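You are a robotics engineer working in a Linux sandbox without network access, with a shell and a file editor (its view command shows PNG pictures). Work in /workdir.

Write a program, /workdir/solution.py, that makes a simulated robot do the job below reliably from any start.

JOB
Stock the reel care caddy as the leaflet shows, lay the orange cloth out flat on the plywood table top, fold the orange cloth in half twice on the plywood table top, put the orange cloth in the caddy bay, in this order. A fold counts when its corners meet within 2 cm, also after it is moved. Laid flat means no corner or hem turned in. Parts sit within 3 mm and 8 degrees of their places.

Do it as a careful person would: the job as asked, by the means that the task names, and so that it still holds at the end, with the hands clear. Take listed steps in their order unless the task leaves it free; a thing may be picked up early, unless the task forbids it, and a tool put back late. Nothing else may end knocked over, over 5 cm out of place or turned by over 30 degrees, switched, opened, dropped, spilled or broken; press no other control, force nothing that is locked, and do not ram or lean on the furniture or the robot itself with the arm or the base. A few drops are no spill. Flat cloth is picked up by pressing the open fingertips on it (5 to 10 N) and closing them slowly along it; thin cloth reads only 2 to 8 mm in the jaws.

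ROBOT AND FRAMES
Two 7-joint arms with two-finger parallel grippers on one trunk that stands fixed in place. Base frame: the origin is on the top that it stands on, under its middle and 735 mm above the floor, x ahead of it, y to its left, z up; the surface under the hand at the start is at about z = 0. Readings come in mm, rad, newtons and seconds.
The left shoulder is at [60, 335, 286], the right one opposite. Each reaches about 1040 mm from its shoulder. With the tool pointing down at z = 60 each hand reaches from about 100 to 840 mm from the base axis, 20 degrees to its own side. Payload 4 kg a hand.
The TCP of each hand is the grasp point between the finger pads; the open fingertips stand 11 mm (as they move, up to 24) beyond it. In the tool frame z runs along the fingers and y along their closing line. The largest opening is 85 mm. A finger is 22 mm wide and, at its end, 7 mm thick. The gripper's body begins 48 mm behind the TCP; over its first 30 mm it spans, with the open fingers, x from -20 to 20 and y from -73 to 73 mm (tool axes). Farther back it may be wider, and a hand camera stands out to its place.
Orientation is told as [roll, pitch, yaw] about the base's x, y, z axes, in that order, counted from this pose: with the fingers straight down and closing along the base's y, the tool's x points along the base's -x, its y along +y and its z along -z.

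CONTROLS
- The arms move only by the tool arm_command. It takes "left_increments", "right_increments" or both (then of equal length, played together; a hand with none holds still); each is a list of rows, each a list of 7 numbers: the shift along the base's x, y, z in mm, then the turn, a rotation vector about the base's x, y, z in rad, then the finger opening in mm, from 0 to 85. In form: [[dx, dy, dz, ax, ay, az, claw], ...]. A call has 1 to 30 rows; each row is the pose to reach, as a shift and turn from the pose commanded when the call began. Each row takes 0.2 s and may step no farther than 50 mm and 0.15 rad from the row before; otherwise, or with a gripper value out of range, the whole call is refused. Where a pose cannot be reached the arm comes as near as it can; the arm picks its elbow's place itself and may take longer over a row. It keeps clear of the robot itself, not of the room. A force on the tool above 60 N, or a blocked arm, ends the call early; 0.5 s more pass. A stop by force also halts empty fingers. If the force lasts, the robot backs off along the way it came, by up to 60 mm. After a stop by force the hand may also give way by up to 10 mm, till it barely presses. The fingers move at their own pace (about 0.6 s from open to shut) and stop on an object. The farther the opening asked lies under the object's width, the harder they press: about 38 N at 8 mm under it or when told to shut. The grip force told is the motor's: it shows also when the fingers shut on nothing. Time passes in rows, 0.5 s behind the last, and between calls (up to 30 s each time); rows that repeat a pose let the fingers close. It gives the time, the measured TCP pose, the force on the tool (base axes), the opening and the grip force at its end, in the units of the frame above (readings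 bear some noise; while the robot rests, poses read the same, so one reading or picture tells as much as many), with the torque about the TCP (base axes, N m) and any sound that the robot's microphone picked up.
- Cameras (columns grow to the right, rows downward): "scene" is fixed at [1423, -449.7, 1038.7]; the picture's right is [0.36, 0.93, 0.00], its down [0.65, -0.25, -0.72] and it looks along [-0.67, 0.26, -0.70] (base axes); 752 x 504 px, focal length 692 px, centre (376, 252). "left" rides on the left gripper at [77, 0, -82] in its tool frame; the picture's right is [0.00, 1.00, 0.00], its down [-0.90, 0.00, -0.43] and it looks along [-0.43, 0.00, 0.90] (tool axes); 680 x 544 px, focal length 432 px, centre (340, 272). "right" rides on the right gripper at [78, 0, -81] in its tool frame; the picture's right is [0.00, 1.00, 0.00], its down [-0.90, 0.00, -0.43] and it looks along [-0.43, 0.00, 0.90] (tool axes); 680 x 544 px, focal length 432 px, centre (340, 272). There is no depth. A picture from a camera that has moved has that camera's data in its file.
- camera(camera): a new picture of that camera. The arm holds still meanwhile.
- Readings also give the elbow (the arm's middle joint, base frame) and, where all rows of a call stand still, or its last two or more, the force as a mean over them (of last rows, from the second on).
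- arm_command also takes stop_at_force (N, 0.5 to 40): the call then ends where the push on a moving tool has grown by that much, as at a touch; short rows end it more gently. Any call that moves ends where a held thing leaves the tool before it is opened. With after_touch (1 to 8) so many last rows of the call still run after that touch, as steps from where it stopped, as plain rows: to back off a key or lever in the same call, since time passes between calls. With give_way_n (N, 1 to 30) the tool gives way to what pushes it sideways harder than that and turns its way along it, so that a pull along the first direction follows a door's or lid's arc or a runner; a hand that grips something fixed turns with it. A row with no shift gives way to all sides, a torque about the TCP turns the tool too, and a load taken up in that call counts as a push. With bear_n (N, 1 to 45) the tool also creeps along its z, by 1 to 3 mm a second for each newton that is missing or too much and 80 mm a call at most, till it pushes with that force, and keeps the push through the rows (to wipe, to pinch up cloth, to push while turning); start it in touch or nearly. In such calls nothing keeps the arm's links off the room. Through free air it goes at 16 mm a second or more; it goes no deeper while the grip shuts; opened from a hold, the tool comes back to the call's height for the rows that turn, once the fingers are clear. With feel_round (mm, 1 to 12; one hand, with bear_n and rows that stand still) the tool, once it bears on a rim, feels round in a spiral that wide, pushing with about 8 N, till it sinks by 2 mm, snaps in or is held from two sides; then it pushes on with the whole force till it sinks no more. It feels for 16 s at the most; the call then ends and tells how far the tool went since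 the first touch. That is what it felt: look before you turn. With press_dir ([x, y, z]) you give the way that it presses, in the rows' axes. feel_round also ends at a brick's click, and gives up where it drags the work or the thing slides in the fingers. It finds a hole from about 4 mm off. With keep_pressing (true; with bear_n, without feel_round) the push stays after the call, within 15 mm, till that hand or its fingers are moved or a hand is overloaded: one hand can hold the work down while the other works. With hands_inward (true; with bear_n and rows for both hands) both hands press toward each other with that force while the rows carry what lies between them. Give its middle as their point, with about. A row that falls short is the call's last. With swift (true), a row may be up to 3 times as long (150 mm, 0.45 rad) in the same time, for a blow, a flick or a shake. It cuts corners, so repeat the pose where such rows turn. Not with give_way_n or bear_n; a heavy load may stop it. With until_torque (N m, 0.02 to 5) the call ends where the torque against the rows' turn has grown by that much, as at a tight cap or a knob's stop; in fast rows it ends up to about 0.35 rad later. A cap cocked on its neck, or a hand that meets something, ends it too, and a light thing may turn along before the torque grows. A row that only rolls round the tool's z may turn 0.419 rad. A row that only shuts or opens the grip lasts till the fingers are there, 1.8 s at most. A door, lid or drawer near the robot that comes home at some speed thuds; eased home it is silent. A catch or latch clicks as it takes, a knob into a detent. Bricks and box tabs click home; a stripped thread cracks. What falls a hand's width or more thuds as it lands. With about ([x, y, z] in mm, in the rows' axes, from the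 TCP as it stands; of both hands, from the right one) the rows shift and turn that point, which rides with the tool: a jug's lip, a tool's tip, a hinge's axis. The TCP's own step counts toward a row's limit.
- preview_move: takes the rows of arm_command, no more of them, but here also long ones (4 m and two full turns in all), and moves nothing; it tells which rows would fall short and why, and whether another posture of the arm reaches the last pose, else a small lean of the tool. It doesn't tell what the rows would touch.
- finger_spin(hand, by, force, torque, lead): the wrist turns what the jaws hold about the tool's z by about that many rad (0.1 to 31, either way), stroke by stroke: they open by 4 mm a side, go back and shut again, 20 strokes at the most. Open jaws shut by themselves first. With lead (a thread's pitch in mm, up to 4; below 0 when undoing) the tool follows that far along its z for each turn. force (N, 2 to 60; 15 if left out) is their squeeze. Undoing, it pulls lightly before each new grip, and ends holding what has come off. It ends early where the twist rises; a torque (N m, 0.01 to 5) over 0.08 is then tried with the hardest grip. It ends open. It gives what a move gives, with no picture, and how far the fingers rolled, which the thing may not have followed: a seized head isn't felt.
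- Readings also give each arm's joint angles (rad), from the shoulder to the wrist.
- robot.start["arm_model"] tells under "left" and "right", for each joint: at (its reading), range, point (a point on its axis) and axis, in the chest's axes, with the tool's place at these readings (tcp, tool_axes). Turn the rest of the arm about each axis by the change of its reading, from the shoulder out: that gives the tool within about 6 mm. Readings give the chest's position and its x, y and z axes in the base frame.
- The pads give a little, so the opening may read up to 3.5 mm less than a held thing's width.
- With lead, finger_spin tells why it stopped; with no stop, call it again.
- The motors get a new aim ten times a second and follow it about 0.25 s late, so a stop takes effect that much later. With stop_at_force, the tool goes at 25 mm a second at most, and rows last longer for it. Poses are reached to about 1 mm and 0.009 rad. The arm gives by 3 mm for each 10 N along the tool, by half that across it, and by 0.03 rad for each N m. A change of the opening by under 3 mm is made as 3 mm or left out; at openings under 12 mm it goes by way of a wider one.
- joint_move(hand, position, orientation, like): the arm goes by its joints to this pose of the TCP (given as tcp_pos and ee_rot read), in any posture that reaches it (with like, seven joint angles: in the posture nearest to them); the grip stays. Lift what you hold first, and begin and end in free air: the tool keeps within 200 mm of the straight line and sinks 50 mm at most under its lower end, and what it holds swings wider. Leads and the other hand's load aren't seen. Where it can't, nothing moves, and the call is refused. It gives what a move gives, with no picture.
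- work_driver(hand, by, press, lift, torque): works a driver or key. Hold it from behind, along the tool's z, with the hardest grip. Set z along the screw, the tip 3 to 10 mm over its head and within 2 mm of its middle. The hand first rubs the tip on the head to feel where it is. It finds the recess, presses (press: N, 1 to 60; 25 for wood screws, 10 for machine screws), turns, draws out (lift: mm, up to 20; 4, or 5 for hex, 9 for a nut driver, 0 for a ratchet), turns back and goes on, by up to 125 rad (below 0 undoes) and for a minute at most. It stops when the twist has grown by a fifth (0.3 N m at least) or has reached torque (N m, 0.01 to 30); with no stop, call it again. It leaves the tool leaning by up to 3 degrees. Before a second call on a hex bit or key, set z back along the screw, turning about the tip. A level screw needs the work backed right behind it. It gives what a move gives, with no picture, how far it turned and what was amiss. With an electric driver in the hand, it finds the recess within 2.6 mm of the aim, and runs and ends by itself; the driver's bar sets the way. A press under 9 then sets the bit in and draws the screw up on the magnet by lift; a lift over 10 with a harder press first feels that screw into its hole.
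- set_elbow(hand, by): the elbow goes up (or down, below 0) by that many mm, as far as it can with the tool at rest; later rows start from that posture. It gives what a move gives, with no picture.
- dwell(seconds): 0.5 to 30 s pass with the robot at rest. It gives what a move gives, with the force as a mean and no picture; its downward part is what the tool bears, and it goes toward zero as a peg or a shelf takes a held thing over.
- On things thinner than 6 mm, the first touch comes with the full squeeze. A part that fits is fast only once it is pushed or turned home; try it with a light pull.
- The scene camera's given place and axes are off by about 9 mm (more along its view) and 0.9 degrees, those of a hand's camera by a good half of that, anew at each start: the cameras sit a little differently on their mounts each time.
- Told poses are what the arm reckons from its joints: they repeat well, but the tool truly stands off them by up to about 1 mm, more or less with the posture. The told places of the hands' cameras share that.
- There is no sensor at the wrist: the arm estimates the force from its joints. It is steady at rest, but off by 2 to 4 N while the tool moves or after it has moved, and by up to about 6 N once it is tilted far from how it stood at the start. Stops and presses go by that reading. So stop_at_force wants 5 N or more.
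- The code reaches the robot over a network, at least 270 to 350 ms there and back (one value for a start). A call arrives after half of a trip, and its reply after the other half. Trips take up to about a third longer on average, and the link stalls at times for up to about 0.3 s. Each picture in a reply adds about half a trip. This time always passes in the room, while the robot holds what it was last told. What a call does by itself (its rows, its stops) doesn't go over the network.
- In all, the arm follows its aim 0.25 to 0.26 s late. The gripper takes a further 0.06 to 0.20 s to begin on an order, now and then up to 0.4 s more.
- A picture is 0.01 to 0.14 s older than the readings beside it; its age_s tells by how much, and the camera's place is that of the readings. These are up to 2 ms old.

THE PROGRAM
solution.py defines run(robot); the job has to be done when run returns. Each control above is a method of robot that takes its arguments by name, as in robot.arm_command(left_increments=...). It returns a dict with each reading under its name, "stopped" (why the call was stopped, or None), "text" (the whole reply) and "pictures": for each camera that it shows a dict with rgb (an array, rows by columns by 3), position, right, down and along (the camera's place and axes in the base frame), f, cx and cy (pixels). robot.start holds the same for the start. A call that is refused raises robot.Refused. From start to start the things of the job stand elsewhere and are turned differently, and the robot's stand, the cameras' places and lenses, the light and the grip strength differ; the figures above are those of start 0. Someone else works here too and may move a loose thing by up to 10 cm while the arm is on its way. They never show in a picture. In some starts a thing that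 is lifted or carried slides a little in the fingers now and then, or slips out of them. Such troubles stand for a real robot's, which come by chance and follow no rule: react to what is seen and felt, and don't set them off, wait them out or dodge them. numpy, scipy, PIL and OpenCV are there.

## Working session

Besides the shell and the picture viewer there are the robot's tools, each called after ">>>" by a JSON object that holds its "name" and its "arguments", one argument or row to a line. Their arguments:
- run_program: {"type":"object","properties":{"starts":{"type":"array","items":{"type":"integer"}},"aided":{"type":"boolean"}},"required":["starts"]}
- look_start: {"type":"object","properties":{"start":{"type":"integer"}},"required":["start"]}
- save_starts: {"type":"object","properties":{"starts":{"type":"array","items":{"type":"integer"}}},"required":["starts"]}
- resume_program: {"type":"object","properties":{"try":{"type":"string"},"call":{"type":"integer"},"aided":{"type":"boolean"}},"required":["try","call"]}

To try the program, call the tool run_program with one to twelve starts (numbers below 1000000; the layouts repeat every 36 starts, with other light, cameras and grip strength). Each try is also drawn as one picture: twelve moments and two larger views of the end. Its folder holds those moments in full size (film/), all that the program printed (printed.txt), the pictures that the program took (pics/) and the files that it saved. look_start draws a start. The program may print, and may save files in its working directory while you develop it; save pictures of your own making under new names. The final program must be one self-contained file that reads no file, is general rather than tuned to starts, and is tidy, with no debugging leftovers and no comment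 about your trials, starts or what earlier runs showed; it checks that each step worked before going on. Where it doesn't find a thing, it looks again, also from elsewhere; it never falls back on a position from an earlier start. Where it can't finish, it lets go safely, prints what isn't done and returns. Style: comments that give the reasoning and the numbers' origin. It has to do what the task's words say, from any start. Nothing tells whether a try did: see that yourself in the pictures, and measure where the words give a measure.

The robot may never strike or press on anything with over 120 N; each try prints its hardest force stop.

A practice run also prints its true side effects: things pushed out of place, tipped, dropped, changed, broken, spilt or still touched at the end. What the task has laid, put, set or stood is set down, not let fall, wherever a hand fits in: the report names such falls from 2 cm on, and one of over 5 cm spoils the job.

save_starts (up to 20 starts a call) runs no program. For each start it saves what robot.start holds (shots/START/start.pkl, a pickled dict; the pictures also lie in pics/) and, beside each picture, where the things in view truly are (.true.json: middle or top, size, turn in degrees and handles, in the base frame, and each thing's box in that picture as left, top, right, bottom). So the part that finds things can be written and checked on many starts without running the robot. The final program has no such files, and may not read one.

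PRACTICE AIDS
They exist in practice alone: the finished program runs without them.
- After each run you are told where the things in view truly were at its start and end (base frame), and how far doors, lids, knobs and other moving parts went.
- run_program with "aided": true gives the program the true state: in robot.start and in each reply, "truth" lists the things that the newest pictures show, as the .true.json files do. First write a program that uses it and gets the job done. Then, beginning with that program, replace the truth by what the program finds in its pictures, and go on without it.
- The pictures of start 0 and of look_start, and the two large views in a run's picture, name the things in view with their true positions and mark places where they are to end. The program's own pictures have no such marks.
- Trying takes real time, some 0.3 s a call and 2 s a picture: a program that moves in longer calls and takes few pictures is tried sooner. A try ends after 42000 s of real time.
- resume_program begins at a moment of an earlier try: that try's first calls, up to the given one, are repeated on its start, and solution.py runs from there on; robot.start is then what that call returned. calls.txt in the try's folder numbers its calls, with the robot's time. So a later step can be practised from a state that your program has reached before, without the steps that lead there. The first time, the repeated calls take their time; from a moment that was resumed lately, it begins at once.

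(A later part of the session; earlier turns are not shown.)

```bash
cd /workdir; cat src/10_head.py src/20_view.py src/25_arms.py src/70_outline.py
```

```text
"""Stock the reel care caddy, spread the orange cloth, fold it twice and lay it in the bay.

Lengths are in mm and angles in rad unless a name says degrees. Caddy coordinates are
(u, v, z): from the caddy's middle, u along the rack toward its smallest hole, v toward
the rack and the leaflet behind it, z up from the table.
"""
import contextlib
import functools
import itertools
from collections import namedtuple

import cv2
import numpy as np
from scipy.ndimage import (binary_fill_holes, distance_transform_edt, gaussian_filter1d,
                           map_coordinates, maximum_filter1d)
from scipy.optimize import least_squares, minimize
from scipy.spatial.transform import Rotation as Rot

UP = np.array([0.0, 0.0, 1.0])
HANDS = ("left", "right")


class Trouble(Exception):
    """A step can't be finished; the text says what is missing."""


def unit(v):
    v = np.asarray(v, float)
    return v / np.maximum(np.linalg.norm(v, axis=-1, keepdims=True), 1e-9)


def dist(a, b):
    return float(np.linalg.norm(np.asarray(a, float) - np.asarray(b, float)))


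def at(p, z):
    """The point over p at the height z."""
    return np.array([p[0], p[1], z], float)


def heading(v):
    return float(np.arctan2(v[1], v[0]))


def toward(angle):
    return np.array([np.cos(angle), np.sin(angle), 0.0])


def wrap(angle, period=2 * np.pi):
    return (angle + period / 2) % period - period / 2


def turn(angle):
    c, s = np.cos(angle), np.sin(angle)
    return np.array([[c, -s, 0.0], [s, c, 0.0], [0.0, 0.0, 1.0]])


def to_base(pose, points):
    """Points of a frame that lies at pose (x, y, yaw) on the table, in the base frame."""
    return np.asarray(points, float) @ turn(pose[2]).T + at(pose, 0)


def from_base(pose, points):
    return (np.asarray(points, float) - at(pose, 0)) @ turn(pose[2])


def fit_line(points):
    """Middle, direction (from the first point to the last) and scatter of the points."""
    middle = points.mean(0)
    _, spread, axes = np.linalg.svd(points - middle, full_matrices=False)
    return (middle, axes[0] * np.sign(axes[0] @ (points[-1] - points[0])),
            spread[1] / np.sqrt(len(points)))


def grid(centre, half, step, z):
    """Level grid of points: rows run along y, columns along x."""
    x, y = np.meshgrid(*(np.arange(-h, h + step / 2, step) for h in half))
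    return np.stack([x + centre[0], y + centre[1], np.full(x.shape, float(z))], -1)


# ---------------------------------------------------------------------------- pictures

class View:
    """One picture of a hand camera. mount (shift, turn) corrects the camera's told place."""

    def __init__(self, picture, mount):
        self.rgb, self.f = picture["rgb"], picture["f"]
        self.middle = np.array([picture["cx"], picture["cy"]]) - 0.5
        axes = np.column_stack([picture[k] for k in ("right", "down", "along")])
        self.told = np.array(picture["position"], float), Rot.from_matrix(axes).as_matrix()
        self.place(mount)
        # In logarithms, light and colour cast are offsets and drop out of differences.
        self.log = np.log(cv2.GaussianBlur(self.rgb.astype(np.float32), (0, 0), 0.8) + 6)
        self.grey = self.log.mean(2)
        self.slopes = [cv2.Sobel(self.log, cv2.CV_32F, *order) / 8 for order in ((1, 0), (0, 1))]

    def place(self, mount):
        p, R = self.told
        self.p, self.R = p + R @ mount[:3], R @ Rot.from_rotvec(mount[3:]).as_matrix()
        return self

    def project(self, points):
        q = (np.asarray(points, float) - self.p) @ self.R
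        return self.middle + self.f * q[..., :2] / np.maximum(q[..., 2:], 1e-3)

    def on_level(self, pixels, z):
        """Where the rays through these pixels meet the level z."""
        flat = (np.asarray(pixels, float) - self.middle) / self.f
        ray = np.concatenate([flat, np.ones(flat.shape[:-1] + (1,))], -1) @ self.R.T
        return self.p + ray * (z - self.p[2]) / ray[..., 2:]

    def sees(self, pixels):
        """False outside the picture and behind the wide-open fingers and the palm."""
        u, v = pixels[..., 0], pixels[..., 1]
        height, width = self.grey.shape
        side, low = np.abs(u - self.middle[0]) / self.f, (v - self.middle[1]) / self.f
        fingers = (low > 0.07) & (side > 0.24) & (side < 0.43 + low) | (low > 0.58)
        return (u > 3) & (u < width - 4) & (v > 3) & (v < height - 4) & ~fingers

    def sample(self, image, pixels):
        flat = pixels.reshape(-1, 2).astype(np.float32)
        rows = np.resize(flat, (len(flat) // 1000 + 1, 1000, 2))   # remap wants a table
        out = cv2.remap(image, rows, None, cv2.INTER_LINEAR, borderMode=cv2.BORDER_REPLICATE)
        out = out.reshape((-1,) + image.shape[2:])[:len(flat)]
        return out.reshape(pixels.shape[:-1] + image.shape[2:])

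    def tones(self, reference):
        """Red over green, green over blue and brightness, each against a reference colour."""
        r, g, b = cv2.split(self.log - reference.astype(np.float32))
        return cv2.merge([r - g, g - b, (r + g + b) / 3])


# ---------------------------------------------------------------------------- the arms

# A pose is [x, y, z, facing, lean x, lean y, opening]: facing is the heading of the tool's
# x (the camera's side), lean the way and the angle that the fingers point off plumb.
SHOULDER = {"left": np.array([60.0, 335.0, 286.0]), "right": np.array([60.0, -335.0, 286.0])}
WRIST_BACK = 310.0      # from the TCP back to the wrist's centre, by the arm model
LONGEST = 712.0         # shoulder to wrist; the straight arm has 735 and is singular there
SHORTEST = 255.0        # the elbow's limit allows 243
CAMERA, CAMERA_PITCH = np.array([77.5, 0.0, -81.5]), 0.445
WIDE = 85.0
DOWN_AXES = np.diag([-1.0, 1.0, -1.0])   # the tool's axes at roll = pitch = yaw = 0


def pose_at(p, facing, lean=(0, 0), opening=WIDE):
    return np.array([p[0], p[1], p[2], facing, lean[0], lean[1], opening], float)


def changed(pose, z=None, opening=None, by=(0, 0, 0)):
    pose = pose + [*by, 0, 0, 0, 0]
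    pose[2] = pose[2] if z is None else z
    pose[6] = pose[6] if opening is None else opening
    return pose


def leaning(pose):
    return cv2.Rodrigues(np.array([pose[5], -pose[4], 0.0]))[0]


def axes_of(pose):
    c, s = np.cos(pose[3]), np.sin(pose[3])
    return leaning(pose) @ np.array([[c, s, 0.0], [s, -c, 0.0], [0.0, 0.0, -1.0]])


def pose_of(p, R, opening):
    """The pose that has the tool's axes R."""
    pose = pose_at(p, 0, unit(R[:2, 2]) * np.arccos(np.clip(-R[2, 2], -1, 1)), opening)
    pose[3] = heading(leaning(pose).T @ R[:, 0])
    return pose


def wrist_of(pose):
    return pose[:3] - WRIST_BACK * axes_of(pose)[:, 2]


def tip_drop(pose):
    """How far the fingertips' lowest corner lies under the TCP; they advance as they close."""
    x, y, z = axes_of(pose)[2]
    return -z * (24 - 13 * (max(pose[6] - 10, 0) / 75) ** 2) + 11 * abs(x) + (pose[6] / 2 + 7) * abs(y)


def outward(hand, p):
    """Level direction from the hand's shoulder to the point."""
    return unit(at(p[:3] - SHOULDER[hand], 0))


def least_lean(hand, p, way):
    """The least lean toward way that keeps the wrist in reach (cosine rule); inf if none does."""
    d = p[:3] - SHOULDER[hand]
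    need = (d @ d + WRIST_BACK ** 2 - LONGEST ** 2) / (2 * WRIST_BACK)
    most = np.hypot(d @ way, d[2])
    if need > most:
        return np.inf
    return max(0.0, np.arcsin(max(need / most, -1.0)) - np.arctan2(-d[2], d @ way))


def reaching(hand, pose):
    """The pose, leaning away from the shoulder by as much more as the arm needs to get there."""
    way = outward(hand, pose)
    for extra in np.arange(0, 1.3, 0.02):
        tried = pose + [0, 0, 0, 0, *(extra * way[:2]), 0]
        if dist(wrist_of(tried), SHOULDER[hand]) <= LONGEST + 0.5:
            break
    return tried


def unwound(hand, poses):
    """The poses with their facings counted from the far side: the last joint has its stop where
    the camera faces the shoulder, so the hand must never turn past there."""
    poses = np.array(poses)
    out = np.array([heading(outward(hand, pose)) for pose in poses])
    poses[:, 3] = out + wrap(poses[:, 3] - out)
    return poses


def parking(hand):
    """High, off the other hand's ground, and so far out that the upper arm isn't upright: there
    the first and third joints line up and drift against each other."""
    point = SHOULDER[hand] + {"left": (440, 65, 164), "right": (350, -270, 164)}[hand]
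    return pose_at(point, heading(outward(hand, point)))


class Rig:
    """Both arms and their cameras, moved by absolute poses."""

    def __init__(self, robot):
        self.robot, self.read = robot, robot.start
        self.opening = dict.fromkeys(HANDS, WIDE)
        self.mount = {hand: np.zeros(6) for hand in HANDS}

    def width(self, hand):
        return self.read[hand + "_gripper_width"]

    def force(self, hand):
        return np.array(self.read[hand + "_force"], float)

    def pose(self, hand):
        R = Rot.from_euler("xyz", self.read[hand + "_ee_rot"]).as_matrix() @ DOWN_AXES
        return pose_of(self.read[hand + "_tcp_pos"], R, self.opening[hand])

    def note(self, reply):
        self.read = {**self.read, **reply}
        return reply["stopped"]

    def move(self, ways, step=45.0, **options):
        """Pass through each hand's poses, in step with the other; gives why it stopped."""
        # One more row at the end lets the arm come to rest before it is read.
        knots = {hand: unwound(hand, [self.pose(hand), *way, way[-1]]) for hand, way in ways.items()}
        counts = 1
        for knot in knots.values():
            change = np.diff(knot, axis=0)
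            angle = np.abs(change[:, 3]) + np.linalg.norm(change[:, 4:6], axis=1)
            shift = np.linalg.norm(change[:, :3], axis=1)
            counts = np.maximum(counts, np.ceil(np.maximum(shift / step, angle / 0.13)))
        rows = {hand: [changed(a + (b - a) * (k + 1) / n, opening=b[6])
                       for a, b, n in zip(knot, knot[1:], counts) for k in range(int(n))]
                for hand, knot in knots.items()}
        for first in range(0, int(counts.sum()), 30):
            call, openings = {}, dict(self.opening)
            for hand, poses in rows.items():
                now, poses = self.pose(hand), poses[first:first + 30]
                call[hand + "_increments"] = [
                    [*(pose[:3] - now[:3]).tolist(),
                     *Rot.from_matrix(axes_of(pose) @ axes_of(now).T).as_rotvec().tolist(),
                     float(pose[6])] for pose in poses]
                self.opening[hand] = poses[-1][6]
            try:
                stopped = self.note(self.robot.arm_command(**call, **options))
            except self.robot.Refused as refusal:   # the call before has fallen short
                self.opening = openings
                return str(refusal)
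            if stopped:
                return stopped
        return None

    def go(self, hand, *poses, **options):
        return self.move({hand: poses}, **options)

    def feel_down(self, hand, pose, force):
        """Go to the pose till something is touched; True if it was reached."""
        # The force is reckoned from the joints and jumps at times: a real touch stops it twice.
        return not (self.go(hand, pose, stop_at_force=force)
                    and (self.force(hand)[2] > 5 or self.go(hand, pose, stop_at_force=force)))

    def astray(self, hand, most=1.5):
        """Whether the wrist has flipped over, or the upper arm has rolled by more than that."""
        angles = self.read[hand + "_joint angles"]
        return angles[5] < -0.2 or abs(angles[2]) > most

    def unwind(self, hand):
        """Park by the joints, with the elbow up and the wrist in the middle of its range."""
        pose = parking(hand)
        angles = Rot.from_matrix(axes_of(pose) @ DOWN_AXES).as_euler("xyz")
        # It is refused while the other arm is in the way.
        with contextlib.suppress(self.robot.Refused):
            self.note(self.robot.joint_move(hand=hand, position=pose[:3].tolist(),
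                                            orientation=angles.tolist(),
                                            like=[-pose[3], 0.35, 0, 1.0, 0, 1.8, 0]))

    def raise_elbow(self, hand):
        """Swing the elbow back up if it has strayed by over 20 degrees to the side."""
        line = unit(wrist_of(self.pose(hand)) - SHOULDER[hand])
        across, upper = unit(np.cross(UP, line)), self.read[hand + "_elbow"] - SHOULDER[hand]
        aside, up = upper @ across, upper @ np.cross(line, across)
        if abs(aside) > max(0.36 * up, 45):
            with contextlib.suppress(self.robot.Refused):
                self.note(self.robot.set_elbow(hand=hand, by=float(np.hypot(aside, up) - up)))

    def wait(self, seconds):
        self.note(self.robot.dwell(seconds=seconds))

    def look(self, hand):
        reply = self.robot.camera(camera=hand)
        self.note(reply)
        return View(reply["pictures"][hand], self.mount[hand])


# -------------------------------------------------------------------- seeing the cloth

SIDE = 310.0            # the cloth's side, measured as it lies flat

# A point of the outline: the way into the cloth there, and how much it is like a true corner.
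Corner = namedtuple("Corner", "point inward score")


def crossing(a, b):
    """Where two level lines, each (point, direction, ...), meet."""
    return a[0] + a[1] * np.cross(b[0] - a[0], b[1])[2] / (np.cross(a[1], b[1])[2] + 1e-9)


def border_of(quad, count):
    return np.concatenate([np.linspace(a, b, count, endpoint=False)
                           for a, b in zip(quad, np.roll(quad, -1, 0))])


class Outline:
    """The cloth as it lies, seen from above at one cell a millimetre."""

    def __init__(self, cells, mask, whole):
        self.origin, self.whole, self.area = cells[0, 0], whole, float(mask.sum())
        self.centre = cells[mask].mean(0)
        self.depth = distance_transform_edt(mask) - distance_transform_edt(~mask)
        border = cv2.findContours(mask.astype(np.uint8), cv2.RETR_EXTERNAL,
                                  cv2.CHAIN_APPROX_NONE)[0][0][::-1, 0]
        border = gaussian_filter1d(cells[border[:, 1], border[:, 0]], 1.5, axis=0, mode="wrap")
        length = np.cumsum(np.linalg.norm(border - np.roll(border, 1, 0), axis=1))
        steps = np.arange(length[0], length[-1], 1.0)
        # Counterclockwise, a point each millimetre.
        self.border = np.column_stack([np.interp(steps, length, c) for c in border.T])

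    def inside(self, points):
        """How far the points lie inside the outline."""
        index = (points - self.origin)[..., 1::-1]
        return map_coordinates(self.depth, index.reshape(-1, 2).T, order=1,
                               mode="nearest").reshape(index.shape[:-1])

    def corners(self):
        """The outline's tips. A true corner is sharp and square, between straight hems; or it
        ends a narrow point of bunched cloth, while a fold makes a wide one."""
        border, found = self.border, []
        before, after = (unit(s * (np.roll(border, -s * 22, 0) - border)) for s in (-1, 1))
        bend = np.arctan2(np.cross(before, after)[:, 2], (before * after).sum(1))
        for i in np.flatnonzero((bend > 0.45) & (bend == maximum_filter1d(bend, 45, mode="wrap"))):
            a, b = (fit_line(border.take(i + s * np.arange(5, 38), 0, mode="wrap")) for s in (-1, 1))
            misfit = [np.arcsin(a[1] @ b[1]) / 0.3, max(a[2], b[2]) / 1.5,
                      dist(crossing(a, b), border[i]) / 8]
            arms = unit(border.take([i - 70, i + 70], 0, mode="wrap") - border[i])
            spread = np.arctan2(np.cross(arms[1], arms[0])[2], arms[0] @ arms[1]) % (2 * np.pi)
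            found.append(Corner(border[i], unit(a[1] + b[1]),
                                1 / (1 + np.square(misfit).sum()) - 0.35 * (spread - np.pi / 2)))
        return found

    def quad(self):
        """The four-cornered figure that fits the outline, counterclockwise."""
        box = cv2.boxPoints(cv2.minAreaRect(self.border[:, :2].astype(np.float32)))
        quad = np.array([at(p, self.origin[2]) for p in box])
        for _ in range(2):
            lines = []
            for a, b in zip(quad, np.roll(quad, -1, 0)):
                marks = np.linspace(a, b, 50)[4:-4]
                nearest = np.linalg.norm(marks[:, None] - self.border, axis=2).argmin(1)
                lines.append(fit_line(self.border[nearest]))
            quad = np.array([crossing(lines[k - 1], lines[k]) for k in range(4)])
        return quad

    def hems_lie_out(self):
        """Whether the outline is a square of the cloth's size, apart from its corners."""
        quad = self.quad()
        sides = np.linalg.norm(quad - np.roll(quad, -1, 0), axis=1)
        hems = border_of(quad, 10).reshape(4, 10, 3)[:, 2:-1]
        return (np.abs(sides - SIDE).max() < 15 and abs(dist(*quad[::2]) - dist(*quad[1::2])) < 45
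                and self.inside(hems).min() > -10)

    def turned_in(self):
        """(point, inward, shortfall) of the corners that are turned in.

        A corner that merely curls up is still pointed. The smallest one that can be turned in has
        legs of 20 mm: it falls 14 mm short, and is 28 mm wide where it ends.
        """
        quad, faults = self.quad(), []
        for corner in quad:
            inward = unit(quad.mean(0) - corner)
            cells = to_base([*corner[:2], heading(inward)], grid((35, 0), (50, 30), 1, 0))
            widths = (self.inside(cells) > 0).sum(0)
            first = (widths[:-4] > 0).argmax()
            if first - 15 > 12 or widths[first + 4] > 22:
                faults.append((corner, inward, first - 15))
        return faults

    def is_flat(self):
        return self.whole and self.hems_lie_out() and not self.turned_in()

    def excess(self, long, short):
        """By how much the outline is longer, wider and more askew than a rectangle of that size."""
        quad = self.quad()
        sides = np.linalg.norm(quad - np.roll(quad, -1, 0), axis=1)
        sides = np.roll(sides, int(sides[::2].sum() < sides[1::2].sum()))
        return np.append(sides - [long, short] * 2, (dist(quad[0], quad[2]) - dist(quad[1], quad[3])) / 2)


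def box_corners(low, high):
    return np.array(list(itertools.product(*zip(low, high))), float)


def see_cloth(bench, hand, view, centre, least=0.08):
    """The largest patch on the table that is much redder than the plywood, or None."""
    cells = grid(centre, (400, 400), 1.0, min(floor_under(bench.frame(), at(centre, 0)), BAY_Z) + 2)
    pixels = view.project(cells)

    def behind(box):
        covered = np.zeros(view.grey.shape, np.float32)
        hull = view.project(to_base(bench.caddy[hand], box_corners(box[0] - 2, box[1] + 2)))
        cv2.fillConvexPoly(covered, cv2.convexHull(hull.clip(-9999, 9999).astype(np.int32)), 1.0)
        return view.sample(covered, pixels) > 0.5

    room, seen, caddy = bench.room_at(cells), view.sees(pixels), behind(WALLS)
    table = seen & (room > 10) & ~caddy
    if table.sum() < 2.5 * least * SIDE ** 2:
        return None
    tones = view.sample(view.tones(bench.white[hand]), pixels)
    red, yellow, _ = np.moveaxis(tones - np.percentile(tones[table], 25, axis=0), -1, 0)
    # The cloth is 0.33 redder than the plywood; its border is half way up. The caddy's wood is
    # as red, but only 0.15 yellower where the cloth is 0.45.
    mask = ((red > 0.18) & seen & ~behind(RACK)
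            & np.where(caddy, cv2.GaussianBlur(yellow, (0, 0), 1.5) > 0.32, room > -30))
    mask = cv2.morphologyEx(mask.astype(np.uint8), cv2.MORPH_OPEN, np.ones((3, 3), np.uint8))
    labels = cv2.connectedComponents(mask, connectivity=4)[1]
    mask = binary_fill_holes(labels == np.bincount(labels[(mask > 0) & ((room > 0) | caddy)],
                                                   minlength=2).argmax())
    if not least < mask.sum() / SIDE ** 2 < 1.5:
        return None
    rim = cv2.dilate(mask.astype(np.uint8), np.ones((5, 5), np.uint8)) > 0
    whole = seen[rim].all() and not (rim[[0, -1]].any() or rim[:, [0, -1]].any())
    return Outline(cells, mask, whole)


def curl_of(first, second, corner, inward):
    """How far the corner's tip stands over the cloth behind it, from two views side by side.
    Each lies at the level where its edges and its weave match in both."""
    pixels = first.project(to_base([*corner[:2], heading(inward)], grid((25, 0), (55, 25), 1, 2)))
    red = cv2.GaussianBlur(first.sample(first.tones(np.zeros(3)), pixels)[..., 0], (0, 0), 1)
    cloth = red > (np.percentile(red[:, :25], 25) + np.median(red[:, -25:])) / 2
    column = (cloth.sum(0) > 2).argmax()
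    row = cloth[:, column] @ np.arange(len(cloth)) // max(cloth[:, column].sum(), 1)
    levels, matches = np.arange(-8, 35, 0.5), []
    a = first.sample(first.slopes[0], pixels)
    for z in levels:
        b = second.sample(second.slopes[0], second.project(first.on_level(pixels, z)))
        ab, aa, bb = (cv2.GaussianBlur(product.sum(2), (0, 0), 3) for product in (a * b, a * a, b * b))
        match = ab / np.sqrt(aa * bb + 1e-12)
        matches.append((match[row, column], match[:, -25:].mean()))
    return np.subtract(*levels[np.argmax(matches, 0)])
```

```bash
cd /workdir; cat src/75_plan.py src/77_edge.py
```

```text
# ------------------------------------------------------- planning to hang and lay the cloth

PINCH = 40.0            # opening of a pinch; it takes half of that up into the jaws
PINCH_INSET = 31.0      # from a corner along its hem: nearer, the outer finger curls the corner under

# One way to hang the cloth from two pinches and lay it down: the span between them, how far
# behind them it comes to lie, its length then, how far the fingers point toward it, and the
# pinches' path (behind and over their last place). Down a slope the hem trails from its first
# touch, about 35 mm behind its last place, and the drag pulls it straight.
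Drape = namedtuple("Drape", "span behind length nod path")
SPREAD = Drape(200.0, 295.0, SIDE, 0.0, ((370, 323), (170, 146), (55, 45), (15, 18), (0, 14)))
FOLD = Drape(278.0, 143.0, SIDE / 2, 0.75, ((195, 175), (180, 150), (140, 115), (45, 38), (0, 12)))

# Where the held line comes to rest: its middle, its heading, and the way the cloth trails.
Lane = namedtuple("Lane", "middle heading trail")
Spot = namedtuple("Spot", "cost point closing")


def fingertip(pose):
    """The spot that the shut fingers pinch: of leaning ones it is toward their lower edge."""
    x, _, z = axes_of(pose).T
    return pose[:3] + 24 * z - 8 * np.clip(x[2] / 0.15, -1, 1) * x


def tips_at(point, facing, lean, opening=0.0):
    pose = pose_at(point, facing, lean, opening)
    return changed(pose, by=point - fingertip(pose))


def touching(point, facing, lean, opening):
    """The pose whose fingertips just touch one layer of cloth there."""
    pose = tips_at(point, facing, lean, opening)
    return changed(pose, z=point[2] + 1 + tip_drop(pose))


def camera_height(pose):
    return pose[2] + axes_of(pose)[2] @ CAMERA


def toward_each_other(poses):
    """For each hand, the part along its jaws of the way toward the other hand."""
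    middle = np.mean([pose[:3] for pose in poses.values()], 0)
    jaws = {hand: at(axes_of(pose)[:, 1], 0) for hand, pose in poses.items()}
    return {hand: jaws[hand] * (jaws[hand] @ unit(at(middle - pose[:3], 0))) for hand, pose in poses.items()}


def workable(bench, poses, margin=8):
    return (all(can_take(hand, pose) and bench.clearance(hand, pose) > margin
                for hand, pose in poses.items()) and (len(poses) < 2 or gap_between(poses) > 6))


def cheapest(options, count=None):
    return sorted(options, key=lambda option: option[0])[:count]


def least_cost(options, most):
    return min([most, *(option[0] for option in options)])


def pinch_poses(bench, hand, spots):
    """(cost, pose) of pinches there. Both fingertips must touch, so they lean only sideways."""
    options = []
    for (cost, point, closing), side in itertools.product(spots, (-1, 1)):
        facing = closing + side * np.pi / 2
        tips = point + np.outer([-1, 0, 1], toward(closing)) * (PINCH / 2 + 14)
        floors = floor_under(bench.frame(), tips)
        if (twist(hand, pose_at(point, facing)) < TWIST and dist(point[:2], SHOULDER[hand][:2]) < 940
                and floors.max() == floors.min() < RACK_Z and bench.overhang(tips).max() < -3):
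            for lean in np.radians(np.arange(-42, 43, 7)):
                pose = touching(at(point, floors[0]), facing, toward(facing) * lean, PINCH)
                # Bench.clearance takes the bay as filled to the brim.
                if workable(bench, {hand: changed(pose, by=UP * RACK_Z * (floors[0] > 0))}, 4):
                    options.append((cost + 3 * lean ** 2 + 0.03 * twist(hand, pose) ** 2, pose))
    return cheapest(options)


def pinch_pairs(bench, ends, count):
    """The cheapest (cost, poses by hand) for a hand at one of the spots of each end."""
    pairs = []
    for order in (ends, ends[::-1]):
        left, right = (pinch_poses(bench, *job)[:16] for job in zip(HANDS, order))
        pairs += [(a[0] + b[0], dict(zip(HANDS, (a[1], b[1])))) for a in left for b in right]

    def apart(poses):   # also when they have shut, and each has come nearer by that
        return min(gap_between(poses), 6 + gap_between(
            {hand: changed(poses[hand], by=way * PINCH / 2)
             for hand, way in toward_each_other(poses).items()})) > 12

    return list(itertools.islice((pair for pair in cheapest(pairs) if apart(pair[1])), count))


def corner_spots(outline, corner, partner, offset):
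    """Pinches that far from the tip along its hem, with both fingertips on the cloth."""
    hem = max((turn(side * np.pi / 4) @ corner.inward for side in (-1, 1)),
              key=lambda hem: hem @ (partner - corner.point))
    wanted = corner.point + hem * offset
    points, spots = grid(wanted, (45, 45), 3, 0).reshape(-1, 3), []
    for turned in np.radians(np.arange(-90, 90, 22.5)):
        closing = heading(hem) + turned
        pads = np.array([toward(closing) * s * (PINCH / 2 + 5) + toward(closing + np.pi / 2) * t
                         for s in (-1, 0, 1) for t in (-10, 10)])
        good = points[(outline.inside(points[:, None] + pads) > 2).all(1)]
        if len(good):
            away = np.linalg.norm(good - wanted, axis=1)
            # A ridge along the hem would leave the hem creased under; one across it doesn't.
            # That matters the more, the nearer the cloth is to flat.
            spots.append(Spot(away.min() / 30 + (1 + 8 * (outline.area / SIDE ** 2) ** 2) * abs(turned),
                              good[away.argmin()], closing))
    return spots


def hem_pinches(bench, quad):
    """Pinch pairs at the ends of the quad's first hem; 13 mm inside it, the whole width of the
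    fingertips is on the cloth."""
    along = unit(at(quad[1] - quad[0], 0))
    return pinch_pairs(bench, [
        [Spot(0, at(corner, 0) + way * PINCH_INSET + np.cross(UP, along) * 13, heading(along))]
        for corner, way in ((quad[0], along), (quad[1], -along))], 1)


def middle_pinches(bench, quad):
    """Pinch pairs that raise a ridge along the line half way from the quad's first hem."""
    ends = at(quad[0] + quad[3], 0) / 2, at(quad[1] + quad[2], 0) / 2
    along = unit(ends[1] - ends[0])
    # A pinch that is turned a little can lean toward its shoulder, and so reaches farther.
    return pinch_pairs(bench, [
        [Spot(20 * turned ** 2, end + way * (SIDE - FOLD.span) / 2, heading(along) + np.pi / 2 + turned)
         for turned in np.radians([0, -6, 6, -12, 12])] for end, way in zip(ends, (along, -along))], 2)


def each_hem(quad):
    return [np.roll(quad, k, 0) for k in range(4)]


def laid_quad(lane, drape):
    """The corners as the cloth lies then, counterclockwise."""
    return rectangle(lane.middle + lane.trail * (drape.behind - drape.length), lane.trail, drape.length, SIDE)


def rectangle(hem, axis, length, width):
    """The corners, counterclockwise, beginning with the two of the hem whose middle is given."""
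    return to_base([*hem[:2], heading(axis)],
                   [[s * length, t * width / 2, 0] for s, t in ((0, 1), (0, -1), (1, -1), (1, 1))])


def to_the_left(lane):
    """1 if the cloth trails to the left of the held line, else -1."""
    return np.cross(toward(lane.heading), lane.trail)[2]


class Hold:
    """The hands on the cloth as one frame. Its places are (middle of the pinches, heading of
    their line, nod of the fingers to the left of it). The hands lean as little as they can."""

    def __init__(self, poses):
        self.hands = list(poses)
        tips = np.array([fingertip(pose) for pose in poses.values()])
        self.middle, self.span = at(tips.mean(0), 0), dist(tips[0, :2], tips[-1, :2])
        self.heading = heading(tips[-1] - tips[0]) if self.span else poses[self.hands[0]][3]
        self.grips = {hand: (axes_of(pose), pose[3]) for hand, pose in poses.items()}
        self.first_heading = self.heading

    def hand_at(self, hand, point, angle, nod, lean):
        """The pose with that nod, leaning by that much more away from its shoulder."""
        return tips_at(point, self.grips[hand][1] + angle - self.first_heading,
                       toward(angle + np.pi / 2) * nod + outward(hand, point) * lean)

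    def reaching(self, hand, *place):
        """That pose with the least lean that keeps the wrist in reach."""
        lean = 0.0
        while True:
            pose = self.hand_at(hand, *place, lean)
            beyond = dist(wrist_of(pose), SHOULDER[hand]) - LONGEST + 4
            if beyond <= 0 or lean > 1.3:
                return pose
            lean += beyond / WRIST_BACK + 0.03   # it takes at least the first part

    def poses(self, middle, angle, nod):
        # Hands that are in each other's way nod apart. If one leaned along the line toward the
        # other, it would turn its corner of the cloth under.
        for apart in np.arange(0, 0.9, 0.08):
            poses = {}
            for hand, side in zip(self.hands, (-1, 1)):
                point = middle + toward(angle) * side * self.span / 2
                own = np.sign(np.cross(toward(angle), outward(hand, point))[2])
                poses[hand] = self.reaching(hand, point, angle, nod + own * apart)
            if len(poses) < 2 or gap_between(poses) > 12:
                break
        return poses

    def turning(self, lane):
        """The matrix that turns the cloth from where it was pinched into that lane."""
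        return turn(lane.heading - self.first_heading)

    def lead(self, lane):
        """How far the fingers swing ahead on their way down the lane."""
        return 0.0

    def awkwardness(self, lane, drape):
        """What speaks against the hands' poses at the lane's end."""
        return 0.0

    def laying(self, lane, drape):
        """The places down the lane."""
        last, lead = self.heading + wrap(lane.heading - self.heading), self.lead(lane)
        return [(lane.middle + lane.trail * back + UP * up, last,
                 (drape.nod - lead * (1 - back / drape.path[0][0])) * to_the_left(lane))
                for back, up in drape.path]

    def way_to(self, bench, lane, drape):
        """The places from the pinches up, over and down the lane; or None."""
        down = self.laying(lane, drape)
        top, last, nod = down[0]
        over = [(self.middle + (top - self.middle) * t, self.heading + (last - self.heading) * t, nod * t)
                for t in np.linspace(0, 1, 7)]

        def brushes(places):
            return bench.over_tall_things(np.array([p + toward(angle) * SIDE * t for p, angle, _ in places
                                                    for t in np.linspace(-0.45, 0.45, 7)]))

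        z = drape.path[0][1] + 15 + TALLEST * brushes(over[1:])
        way = ([(at(self.middle, up), self.heading, 0) for up in (40, z / 2)]
               + [(at(p, z), *angles) for p, *angles in over] + down)
        checks = [down[-1], *down[:3], *way[1:8:2], way[0], way[2], (at(lane.middle, 130), *down[0][1:])]
        return way if not brushes(down[:3]) and self.can_follow(bench, checks) else None

    def can_follow(self, bench, places):
        return all(workable(bench, poses, 4) and min(map(camera_height, poses.values())) > 35
                   for poses in (self.poses(*place) for place in places))


class HemHold(Hold):
    """A hold near the ends of a hem. Each pinch is a short ridge across the hem. If its outer end
    comes down first, the corner beside it is dragged under; so that end is to land raised."""

    RAISED = 0.25

    def __init__(self, poses, centre):
        super().__init__(poses)
        # 1 if the cloth lies well to the left of the line, -1 if to the right.
        self.side = np.clip(np.cross(toward(self.heading), centre - self.middle)[2] / 80, -1, 1)

    def turns_over(self, lane):
        """1 if the cloth gets its other face up in that lane, -1 if not, between if unsure."""
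        return -self.side * to_the_left(lane)

    def ridges(self, lane):
        """By hand, in its tool's axes: the way along its ridge that leads down the lane."""
        ahead = -lane.trail @ self.turning(lane)
        return {hand: R.T @ toward(facing) * np.sign(toward(facing) @ ahead)
                for hand, (R, facing) in self.grips.items()}

    def lead(self, lane):
        # Beyond 0.8 rad a camera on the hand's lower side would meet the table.
        pinched = max(np.arcsin(ridge[2]) for ridge in self.ridges(lane).values())
        return np.clip(pinched + self.RAISED, 0, 0.8) * (self.turns_over(lane) < 0.5)

    def awkwardness(self, lane, drape):
        # Jaws that slant can't smooth the ridge out: only one fingertip touches.
        axes = {hand: axes_of(pose) for hand, pose in self.poses(*self.laying(lane, drape)[-1]).items()}
        low = [max(self.RAISED - axes[hand][2] @ ridge, 0) for hand, ridge in self.ridges(lane).items()]
        return (16 * np.square(low).sum() * (self.turns_over(lane) < 0.5)
                + sum(8 * R[2, 1] ** 2 + 30 * max(np.arccos(-R[2, 2]) - 0.85, 0) ** 2 for R in axes.values()))


class RidgeHold(Hold):
    """A hold on a ridge along the line: the hands only nod about it, so that it stays straight."""

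    def hand_at(self, hand, point, angle, nod, lean):
        nod += lean * np.sign(np.cross(toward(angle), outward(hand, point))[2])
        R = cv2.Rodrigues(toward(angle) * nod)[0] @ turn(angle - self.first_heading) @ self.grips[hand][0]
        pose = pose_of(point, R, 0.0)
        pose = tips_at(point, pose[3], pose[4:6])
        return changed(pose, z=max(pose[2], tip_drop(pose) + 3))


class Lanes:
    """The places where cloth can be laid in one way, best first. then(lane, purpose) is the cost
    of taking it up from there for the next step."""

    def __init__(self, bench, drape, then):
        self.bench, self.drape = bench, drape
        self.then = functools.cache(lambda k, purpose: then(self.all[k][1], purpose))
        middles = bench.cells[::4, ::4].reshape(-1, 3)
        middles, self.all = middles[bench.cloth_room(middles) > 25], []
        # From the left hand's pinch to the right hand's is the base's -y, give or take 105 degrees.
        for angle, side in itertools.product(np.radians(np.arange(-195, 16, 15)), (-1, 1)):
            trail = np.cross(UP, toward(angle)) * side
            quad = laid_quad(Lane(np.zeros(3), angle, trail), drape)
            room, landing = (bench.cloth_room(middles[:, None] + border_of(quad, 5) + trail * back).min(1)
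                             for back in (0, 35))
            cost = np.maximum(60 - np.minimum(room, landing + 15), 0) / 15 + 100 * (room < 32) + 100 * (landing < 12)
            for hand, end in zip(HANDS, (-0.5, 0.5)):
                # With the fingers plumb an arm reaches 720 mm; in the air it may lean for more.
                for back, easy in ((0, 700), (drape.path[0][0], 840)):
                    point = middles + toward(angle) * end * drape.span + trail * (back - WRIST_BACK * np.sin(drape.nod))
                    reach = np.linalg.norm((point - SHOULDER[hand])[:, :2], axis=1)
                    cost += (np.maximum(np.maximum(reach - easy, 430 - reach), 0) / 150) ** 2
< truncated lines 299-301 >
... knuckles = from_base(bench.frame(), middles + toward(angle) * end * drape.span - trail * 85)
                cost += drape.nod * (np.maximum(40 - outside_box(knuckles, *WALLS), 0) / 10
                                     + 100 * (knuckles[:, 1] > -40) * (np.abs(knuckles[:, 0]) < 400))
            self.all += [(cost[k], Lane(middles[k], angle, trail)) for k in np.argsort(cost)[:16] if cost[k] < 15]
        self.all = cheapest(self.all)

    def best(self, hold, purpose, extra=lambda lane: 0, most=50.0):
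        """(cost, lane, way) of the best one that these hands can follow; extra is a further cost."""
        best = most, None, None
        for cost, k in cheapest((cost + 0.25 * abs(wrap(lane.heading - hold.heading)) + extra(lane), k)
                                for k, (cost, lane) in enumerate(self.all)):
            if cost > best[0] - 0.3:
                break
            lane = self.all[k][1]
            cost += hold.awkwardness(lane, self.drape)
            way = cost < best[0] - 0.3 and hold.way_to(self.bench, lane, self.drape)
            if way and cost + self.then(k, purpose) < best[0]:
                best = cost + self.then(k, purpose), lane, way
        return best


def fold_plan(bench, lanes, quad, risks, trailed, most):
    """(poses, lane, way, end) to lift the flat cloth by its middle line and lay it doubled, or None.

    end is the way along the lane's line to the hem that the second fold is to lay on top. risks
    tells for each hem what speaks against that, if its first or its second corner lies uppermost
    then; it may be as great as most. The half that goes under is best not the one that trailed
    in the last spread, since that hem is apt to tuck in.
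    """
    best, options = (40.0, None), []
    for hem, pair in zip(each_hem(quad), risks):
        pinches = middle_pinches(bench, np.roll(hem, 1, 0)) if min(pair) <= most else []
        options += [(cost + min(pair), pair, hem, poses) for cost, poses in pinches]
    for cost, pair, hem, poses in cheapest(options):
        hold = RidgeHold(poses)
        end = -np.sign(axis_of(hem) @ toward(hold.heading))

        def tucking(lane):
            upper = lane.trail @ hold.turning(lane)   # toward the half that comes on top first
            risk = pair[int(upper @ (hem[1] - hem[0]) < 0)]
            return risk - min(pair) + 1.5 * (1 - upper @ trailed) if risk <= most else np.inf

        extra, lane, way = lanes.best(hold, end, tucking, best[0] - cost)
        if lane:
            best = cost + extra, (poses, lane, way, end * toward(lane.heading))
    return best[1]


def fold_places(bench, lanes, quad, risks, trailed, most):
    """(cost, quad) of nearby places from which the flat cloth can be folded, with some reach to spare."""
    shifts, leans = grid((0, 0), (240, 240), 6, 0).reshape(-1, 3), np.radians(np.arange(-42, 43, 7))
    middles, places = at(quad.mean(0), 0) + shifts, []
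    for turned in np.radians(np.arange(-30, 31, 7.5)):
        shape = (quad - quad.mean(0)) @ turn(turned).T
        room = bench.cloth_room(middles[:, None] + border_of(shape, 8)).min(1)
        for along in (axis_of(hem) for k, hem in enumerate(each_hem(shape)) if np.min(risks[k % 2::2]) <= most):
            wrists = (WRIST_BACK + 24) * (np.outer(np.cos(leans), UP) + np.outer(np.sin(leans), along))
            cost = (np.linalg.norm(shifts, axis=1) / 150 + 4 * abs(turned)
                    + np.maximum(25 - room, 0) / 10 + 100 * (room < 10))
            for hand, end in zip(HANDS, (-0.5, 0.5)):
                spare = LONGEST - np.linalg.norm(
                    middles[:, None] + along * end * FOLD.span + wrists - SHOULDER[hand], axis=2)
                cost += (2 * leans ** 2 + np.maximum(20 - spare, 0) / 8 + 100 * (spare < 4)).min(1)
            places += [(cost.min(), middles[cost.argmin()] + shape)] * bool(cost.min() < 6)
    return list(itertools.islice((place for place in cheapest(places, 6)
                                  if fold_plan(bench, lanes, place[1], risks, trailed, most)), 2))

# -------------------------------------------- planning to take folded cloth by its faces

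# A pinch from above shifts folded layers against each other by 10 mm and more. So folded cloth
# is slid till a hem juts over the table's edge, and is taken there between the flat pads.
# Its four corners are listed counterclockwise, beginning with the two of that hem.
JUT = 15.5              # even limp cloth stands out this far; from 20 mm on it may hang down
PRESS_BACK = 70.0       # the fingertips slide it from there: more cloth before them would buckle

# A hand on a hem: how far its fingers are turned off square, and the side that its camera is on.
Clamp = namedtuple("Clamp", "hand yaw side")


def axis_of(quad):
    """The way from the hem into the cloth."""
    return unit(at(quad[2] + quad[3] - quad[0] - quad[1], 0))


def length_of(quad):
    return dist(quad[:2].mean(0), quad[2:].mean(0))


def taper_of(quad):
    """By how much one side is longer than the other."""
    return dist(quad[0], quad[3]) - dist(quad[1], quad[2])


def hem_first(quad, axis):
    return max(each_hem(quad), key=lambda rolled: axis_of(rolled) @ axis)


def slide_ways(quad, target):
    """(cost, points, headings) of curves for the pressed spot. Cloth that is pulled near one end
    swings in behind like a trailer; what it must be turned beyond that may wrinkle it."""
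    axes = axis_of(quad), axis_of(target)
    start, end = (at(q[:2].mean(0), 0) + axis * PRESS_BACK for q, axis in zip((quad, target), axes))
    length, span, angle = length_of(quad), dist(start, end), heading(axes[0])
    arm, limp = length / 2 - PRESS_BACK, 2 * (length / SIDE) ** 3
    swing = arm / (arm ** 2 + (length ** 2 + dist(*quad[:2]) ** 2) / 12)   # rad for each mm aside
    turned = abs(wrap(heading(axes[1]) - angle))
    t = np.linspace(0, 1, 3 + int(max(span / 16, turned / 0.08)))[:, None]
    shares = 0, 0.35, 0.7
    for lead, tail, bulge in itertools.product(shares, shares, (0, -0.7, -0.35, 0.35, 0.7)[:5 if turned > 1 else 1]):
        aside = np.cross(UP, end - start) * bulge
        points = ((1 - t) ** 3 * start + 3 * (1 - t) ** 2 * t * (start - axes[0] * lead * span + aside)
                  + 3 * (1 - t) * t ** 2 * (end + axes[1] * tail * span + aside) + t ** 3 * end)
        angles, cost = [angle], 0.0
        for x, y, _ in np.diff(points, axis=0):
            c, s = np.cos(angles[-1]), np.sin(angles[-1])
            angles.append(angles[-1] - swing * (c * y - s * x))
            cost += np.hypot(x, y) / 500 + limp * max(c * x + s * y, 0) / 60   # pushing wrinkles it too
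        forced = wrap(heading(axes[1]) - angles[-1])
        for first, last in ((0, 1), (0, 0.55), (0.3, 0.7)):
            yield (cost + abs(forced) * (limp + 0.05 / (last - first)), points,
                   angles + forced * np.clip((t[:, 0] - first) / (last - first), 0, 1))


def free_slides(bench, jobs):
    """Of all ways for these (cost, quad, target), those that keep clear: (cost, target, stations)."""
    for cost, quad, target, points, angles in cheapest(
            (cost + extra, quad, target, points, angles) for cost, quad, target in jobs
            for extra, points, angles in slide_ways(quad, target)):
        border = from_base([*points[0, :2], angles[0]], border_of(quad, 8))
        swept = np.array([to_base([*p[:2], angle], border) for p, angle in zip(points, angles)])
        room, jut = bench.sliding_room(swept).min(1), bench.overhang(swept).max(1)
        if room.min() > min(room[0] - 3, 5) and jut.max() < max(jut[0], JUT) + 18:
            yield cost, target, list(zip(points, angles))


def pressing(bench, hand, stations, turned):
    """Poses with both fingertips on the cloth at each station, or None."""
    poses = []
    for point, angle in stations:
        way = toward(angle + turned)
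        way *= np.sign(way @ outward(hand, point))
        lean = least_lean(hand, at(point, 12), way)
        poses.append(touching(at(point, 2), angle + turned, way * min(lean, 1), 70))
        if lean > 0.75 or not workable(bench, {hand: poses[-1]}):
            return None
    return poses


def slide_plan(bench, jobs):
    """(hand, poses, target) for the best of these (cost, quad, target), or None."""
    for _, target, stations in itertools.islice(free_slides(bench, jobs), 40):
        plans = []
        for hand, turned in itertools.product(HANDS, np.radians(np.arange(0, 360, 30))):
            poses = pressing(bench, hand, stations, turned)
            if poses:
                plans.append((max(np.hypot(*pose[4:6]) + 0.05 * twist(hand, pose) ** 2 for pose in poses)
                              + 0.1 * abs(np.sin(turned)), hand, poses))
        if plans:
            return *cheapest(plans)[0][1:], target
    return None


def clamping(clamp, tip, axis, path, opening=0.0):
    """Poses for each (along the axis, up, degrees) of the path, with the fingertips that far from
    the tip, and the fingers pitched down by that much about the hem."""
    z = turn(clamp.yaw) @ axis
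    x = np.cross(z, UP) * clamp.side
    poses = []
    for along, up, degrees in path:
        R = cv2.Rodrigues(np.cross(UP, axis) * np.radians(degrees))[0] @ np.column_stack([x, np.cross(z, x), z])
        poses.append(pose_of(tip + axis * along + UP * up - 24 * R[:, 2], R, opening))
    return poses


def taking(clamp, tip, axis):
    """From above, round the hem and onto it; 12 degrees keep the lower finger off the table."""
    return clamping(clamp, tip, axis, ((-40, 130, 60), (-45, 60, 25), (-35, 2, 12), (0, 2, 12)), 50)


def folding_over(bench, clamp, tip, axis, depth, length, aside):
    """(cost, poses that lay the held hem on the far one, poses that let go). The arch is so low
    that the cloth hangs slack, and what lies on the table stays there."""
    # Stowing shifts the upper layers by 7 mm away from the loose side; most of that is made up for.
    end, axis = length + 2 - 2 * depth, turn(-np.sign(aside) * 5 / length) @ axis
    low = 15 + 9 * abs(np.sin(clamp.yaw))   # any lower, the finger would drag the layers under it
    lay = clamping(clamp, tip, axis, ((8, 25, 45), (30, 52, 80), (70, 75, 90), (130, 85, 90), (190, 75, 90),
                                      (end - 40, 52, 92), (end - 18, 27, 108), (end - 3, low - 1, 130)))
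    leave = clamping(clamp, tip, axis, ((end - 1, low + 1, 130), (end - 1, low + 1, 130),
                                        (end + 35, low + 3, 130), (end + 45, 80, 110)), 12)
    return [(0, lay, leave)]


def into_bay(bench, clamp, tip, axis, depth, length, aside):
    """The same for hanging the cloth and laying it along the bay. It lands 20 mm inside one wall
    and is dragged 40 mm, which pulls it straight. Close to its shoulder the hand must slant."""
    caddy, hang = bench.frame(), length - depth
    for (steep, pitch), way in itertools.product(((90, 55), (90, 68), (70, 55), (55, 55), (45, 50)), (-1, 1)):
        trail = toward(caddy[2]) * way
        middle = to_base(caddy, at(BAY_MIDDLE, BAY_Z)) + np.cross(trail, UP) * aside
        end = middle + trail * (BAY_HALF[0] - 60 - hang)
        near = middle + trail * np.clip((tip - middle) @ trail, -110, 110)   # round the arm's foot
        lift = clamping(clamp, tip, axis, ((8, 30, 45), (35, 90, 80), (70, hang + 70, 90)))
        over = clamping(clamp, near, unit(axis + trail), ((0, hang + 62, max(steep, 70)),))
        bend = (90 - steep) / 3   # from slanting fingers it hangs that far before them
        down = clamping(clamp, end, trail, (
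            (hang + 50 - bend, hang + 55, steep), (hang + 48 - bend, hang + 15, steep),
            (hang + 10 - bend, hang - 25, steep), (70, 65, steep - (steep - pitch) / 7),
            (25, 28, (steep + pitch) / 2), (0, 11, pitch)))
        leave = clamping(clamp, end, trail, ((-1, 12, pitch), (-1, 12, pitch), (-28, 18, pitch + 7),
                                             (-32, 90, min(steep, 75))), 16)
        yield (pitch - steep + 35) / 60 + 0.03 * twist(clamp.hand, down[0]) ** 2, lift + over + down, leave


def gauging(bench, clamp, tip, axis, depth, length, aside):
    """The same for a hem that is only gauged. Pads that are turned would cover less of it."""
    return [(10 * clamp.yaw ** 2, [], [])] if abs(clamp.yaw) < 0.3 else []


def clamp_plan(bench, quad, aside, then):
    """(cost, hand, poses to take the hem, to lay it, to let go) or None. The hand takes it that
    far to the right of its middle; then is one of the three functions above."""
    axis, hem, plans = axis_of(quad), at(quad[:2].mean(0), 0), []
    for yaw, hand, side in itertools.product(np.radians([0, -7, 7, -14, 14, -21, 21, -28, 28, -35, 35]), HANDS, (-1, 1)):
        if 3 * yaw ** 2 > least_cost(plans, np.inf):
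            break
        # The pad is 22 mm wide; its nearer corner stays 2.5 mm off the table.
        clamp, tip = Clamp(hand, yaw, side), hem + at(quad[1] - quad[0], 0) * aside / (SIDE / 2)
        depth = (bench.overhang(tip) - 2.5 - 11 * abs(np.sin(yaw))) / (axis @ bench.edge[1])
        take = taking(clamp, tip + axis * depth, axis)
        if all(can_take(hand, pose) for pose in take):
            for cost, lay, leave in then(bench, clamp, tip + axis * depth, axis, depth, length_of(quad), aside):
                knots = unwound(hand, take + lay + leave)
                # Bench.clearance takes the bay as filled to the brim.
                if all(workable(bench, {hand: changed(pose, z=max(pose[2], 70))}, 4)
                       for pose in [*knots, *(knots[1:] + knots[:-1]) / 2]):
                    plans.append((cost + 3 * yaw ** 2 + 0.03 * twist(hand, take[-1]) ** 2
                                  + 4 * max(wrist_bend(hand, take[-2]) - 1.75, 0), hand, take, lay, leave))
                    break
    return cheapest(plans)[0] if plans else None


def edge_places(bench, length, *clamps):
    """(cost, quad) of places at the edge where cloth of that length can be taken in each of these
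    ways (aside, then), and 20 mm to either side of which it can too."""
    middle, inward = bench.edge
    quads = [rectangle(middle + np.cross(inward, UP) * along - inward * JUT, inward, length, SIDE / 2)
             for along in np.arange(-700, 701, 20)]
    costs = np.array([0 if bench.sliding_room(border_of(quad, 10)).min() > -10 else np.inf for quad in quads])
    for clamp in clamps:
        for k in np.flatnonzero(costs < np.inf):
            costs[k] += (clamp_plan(bench, quads[k], *clamp) or [np.inf])[0]
    return [(2 * cost, quad) for cost, quad in zip(maximum_filter1d(costs, 3), quads) if cost < np.inf]


def at_the_edge(bench, places, jut):
    """The places, moved to where the edge was last seen."""
    inward = bench.edge[1]
    hems = [(cost, at(quad[:2].mean(0), 0), length_of(quad)) for cost, quad in places]
    return [(cost, rectangle(hem + inward * (bench.overhang(hem) - jut), inward, length, SIDE / 2))
            for cost, hem, length in hems]
```

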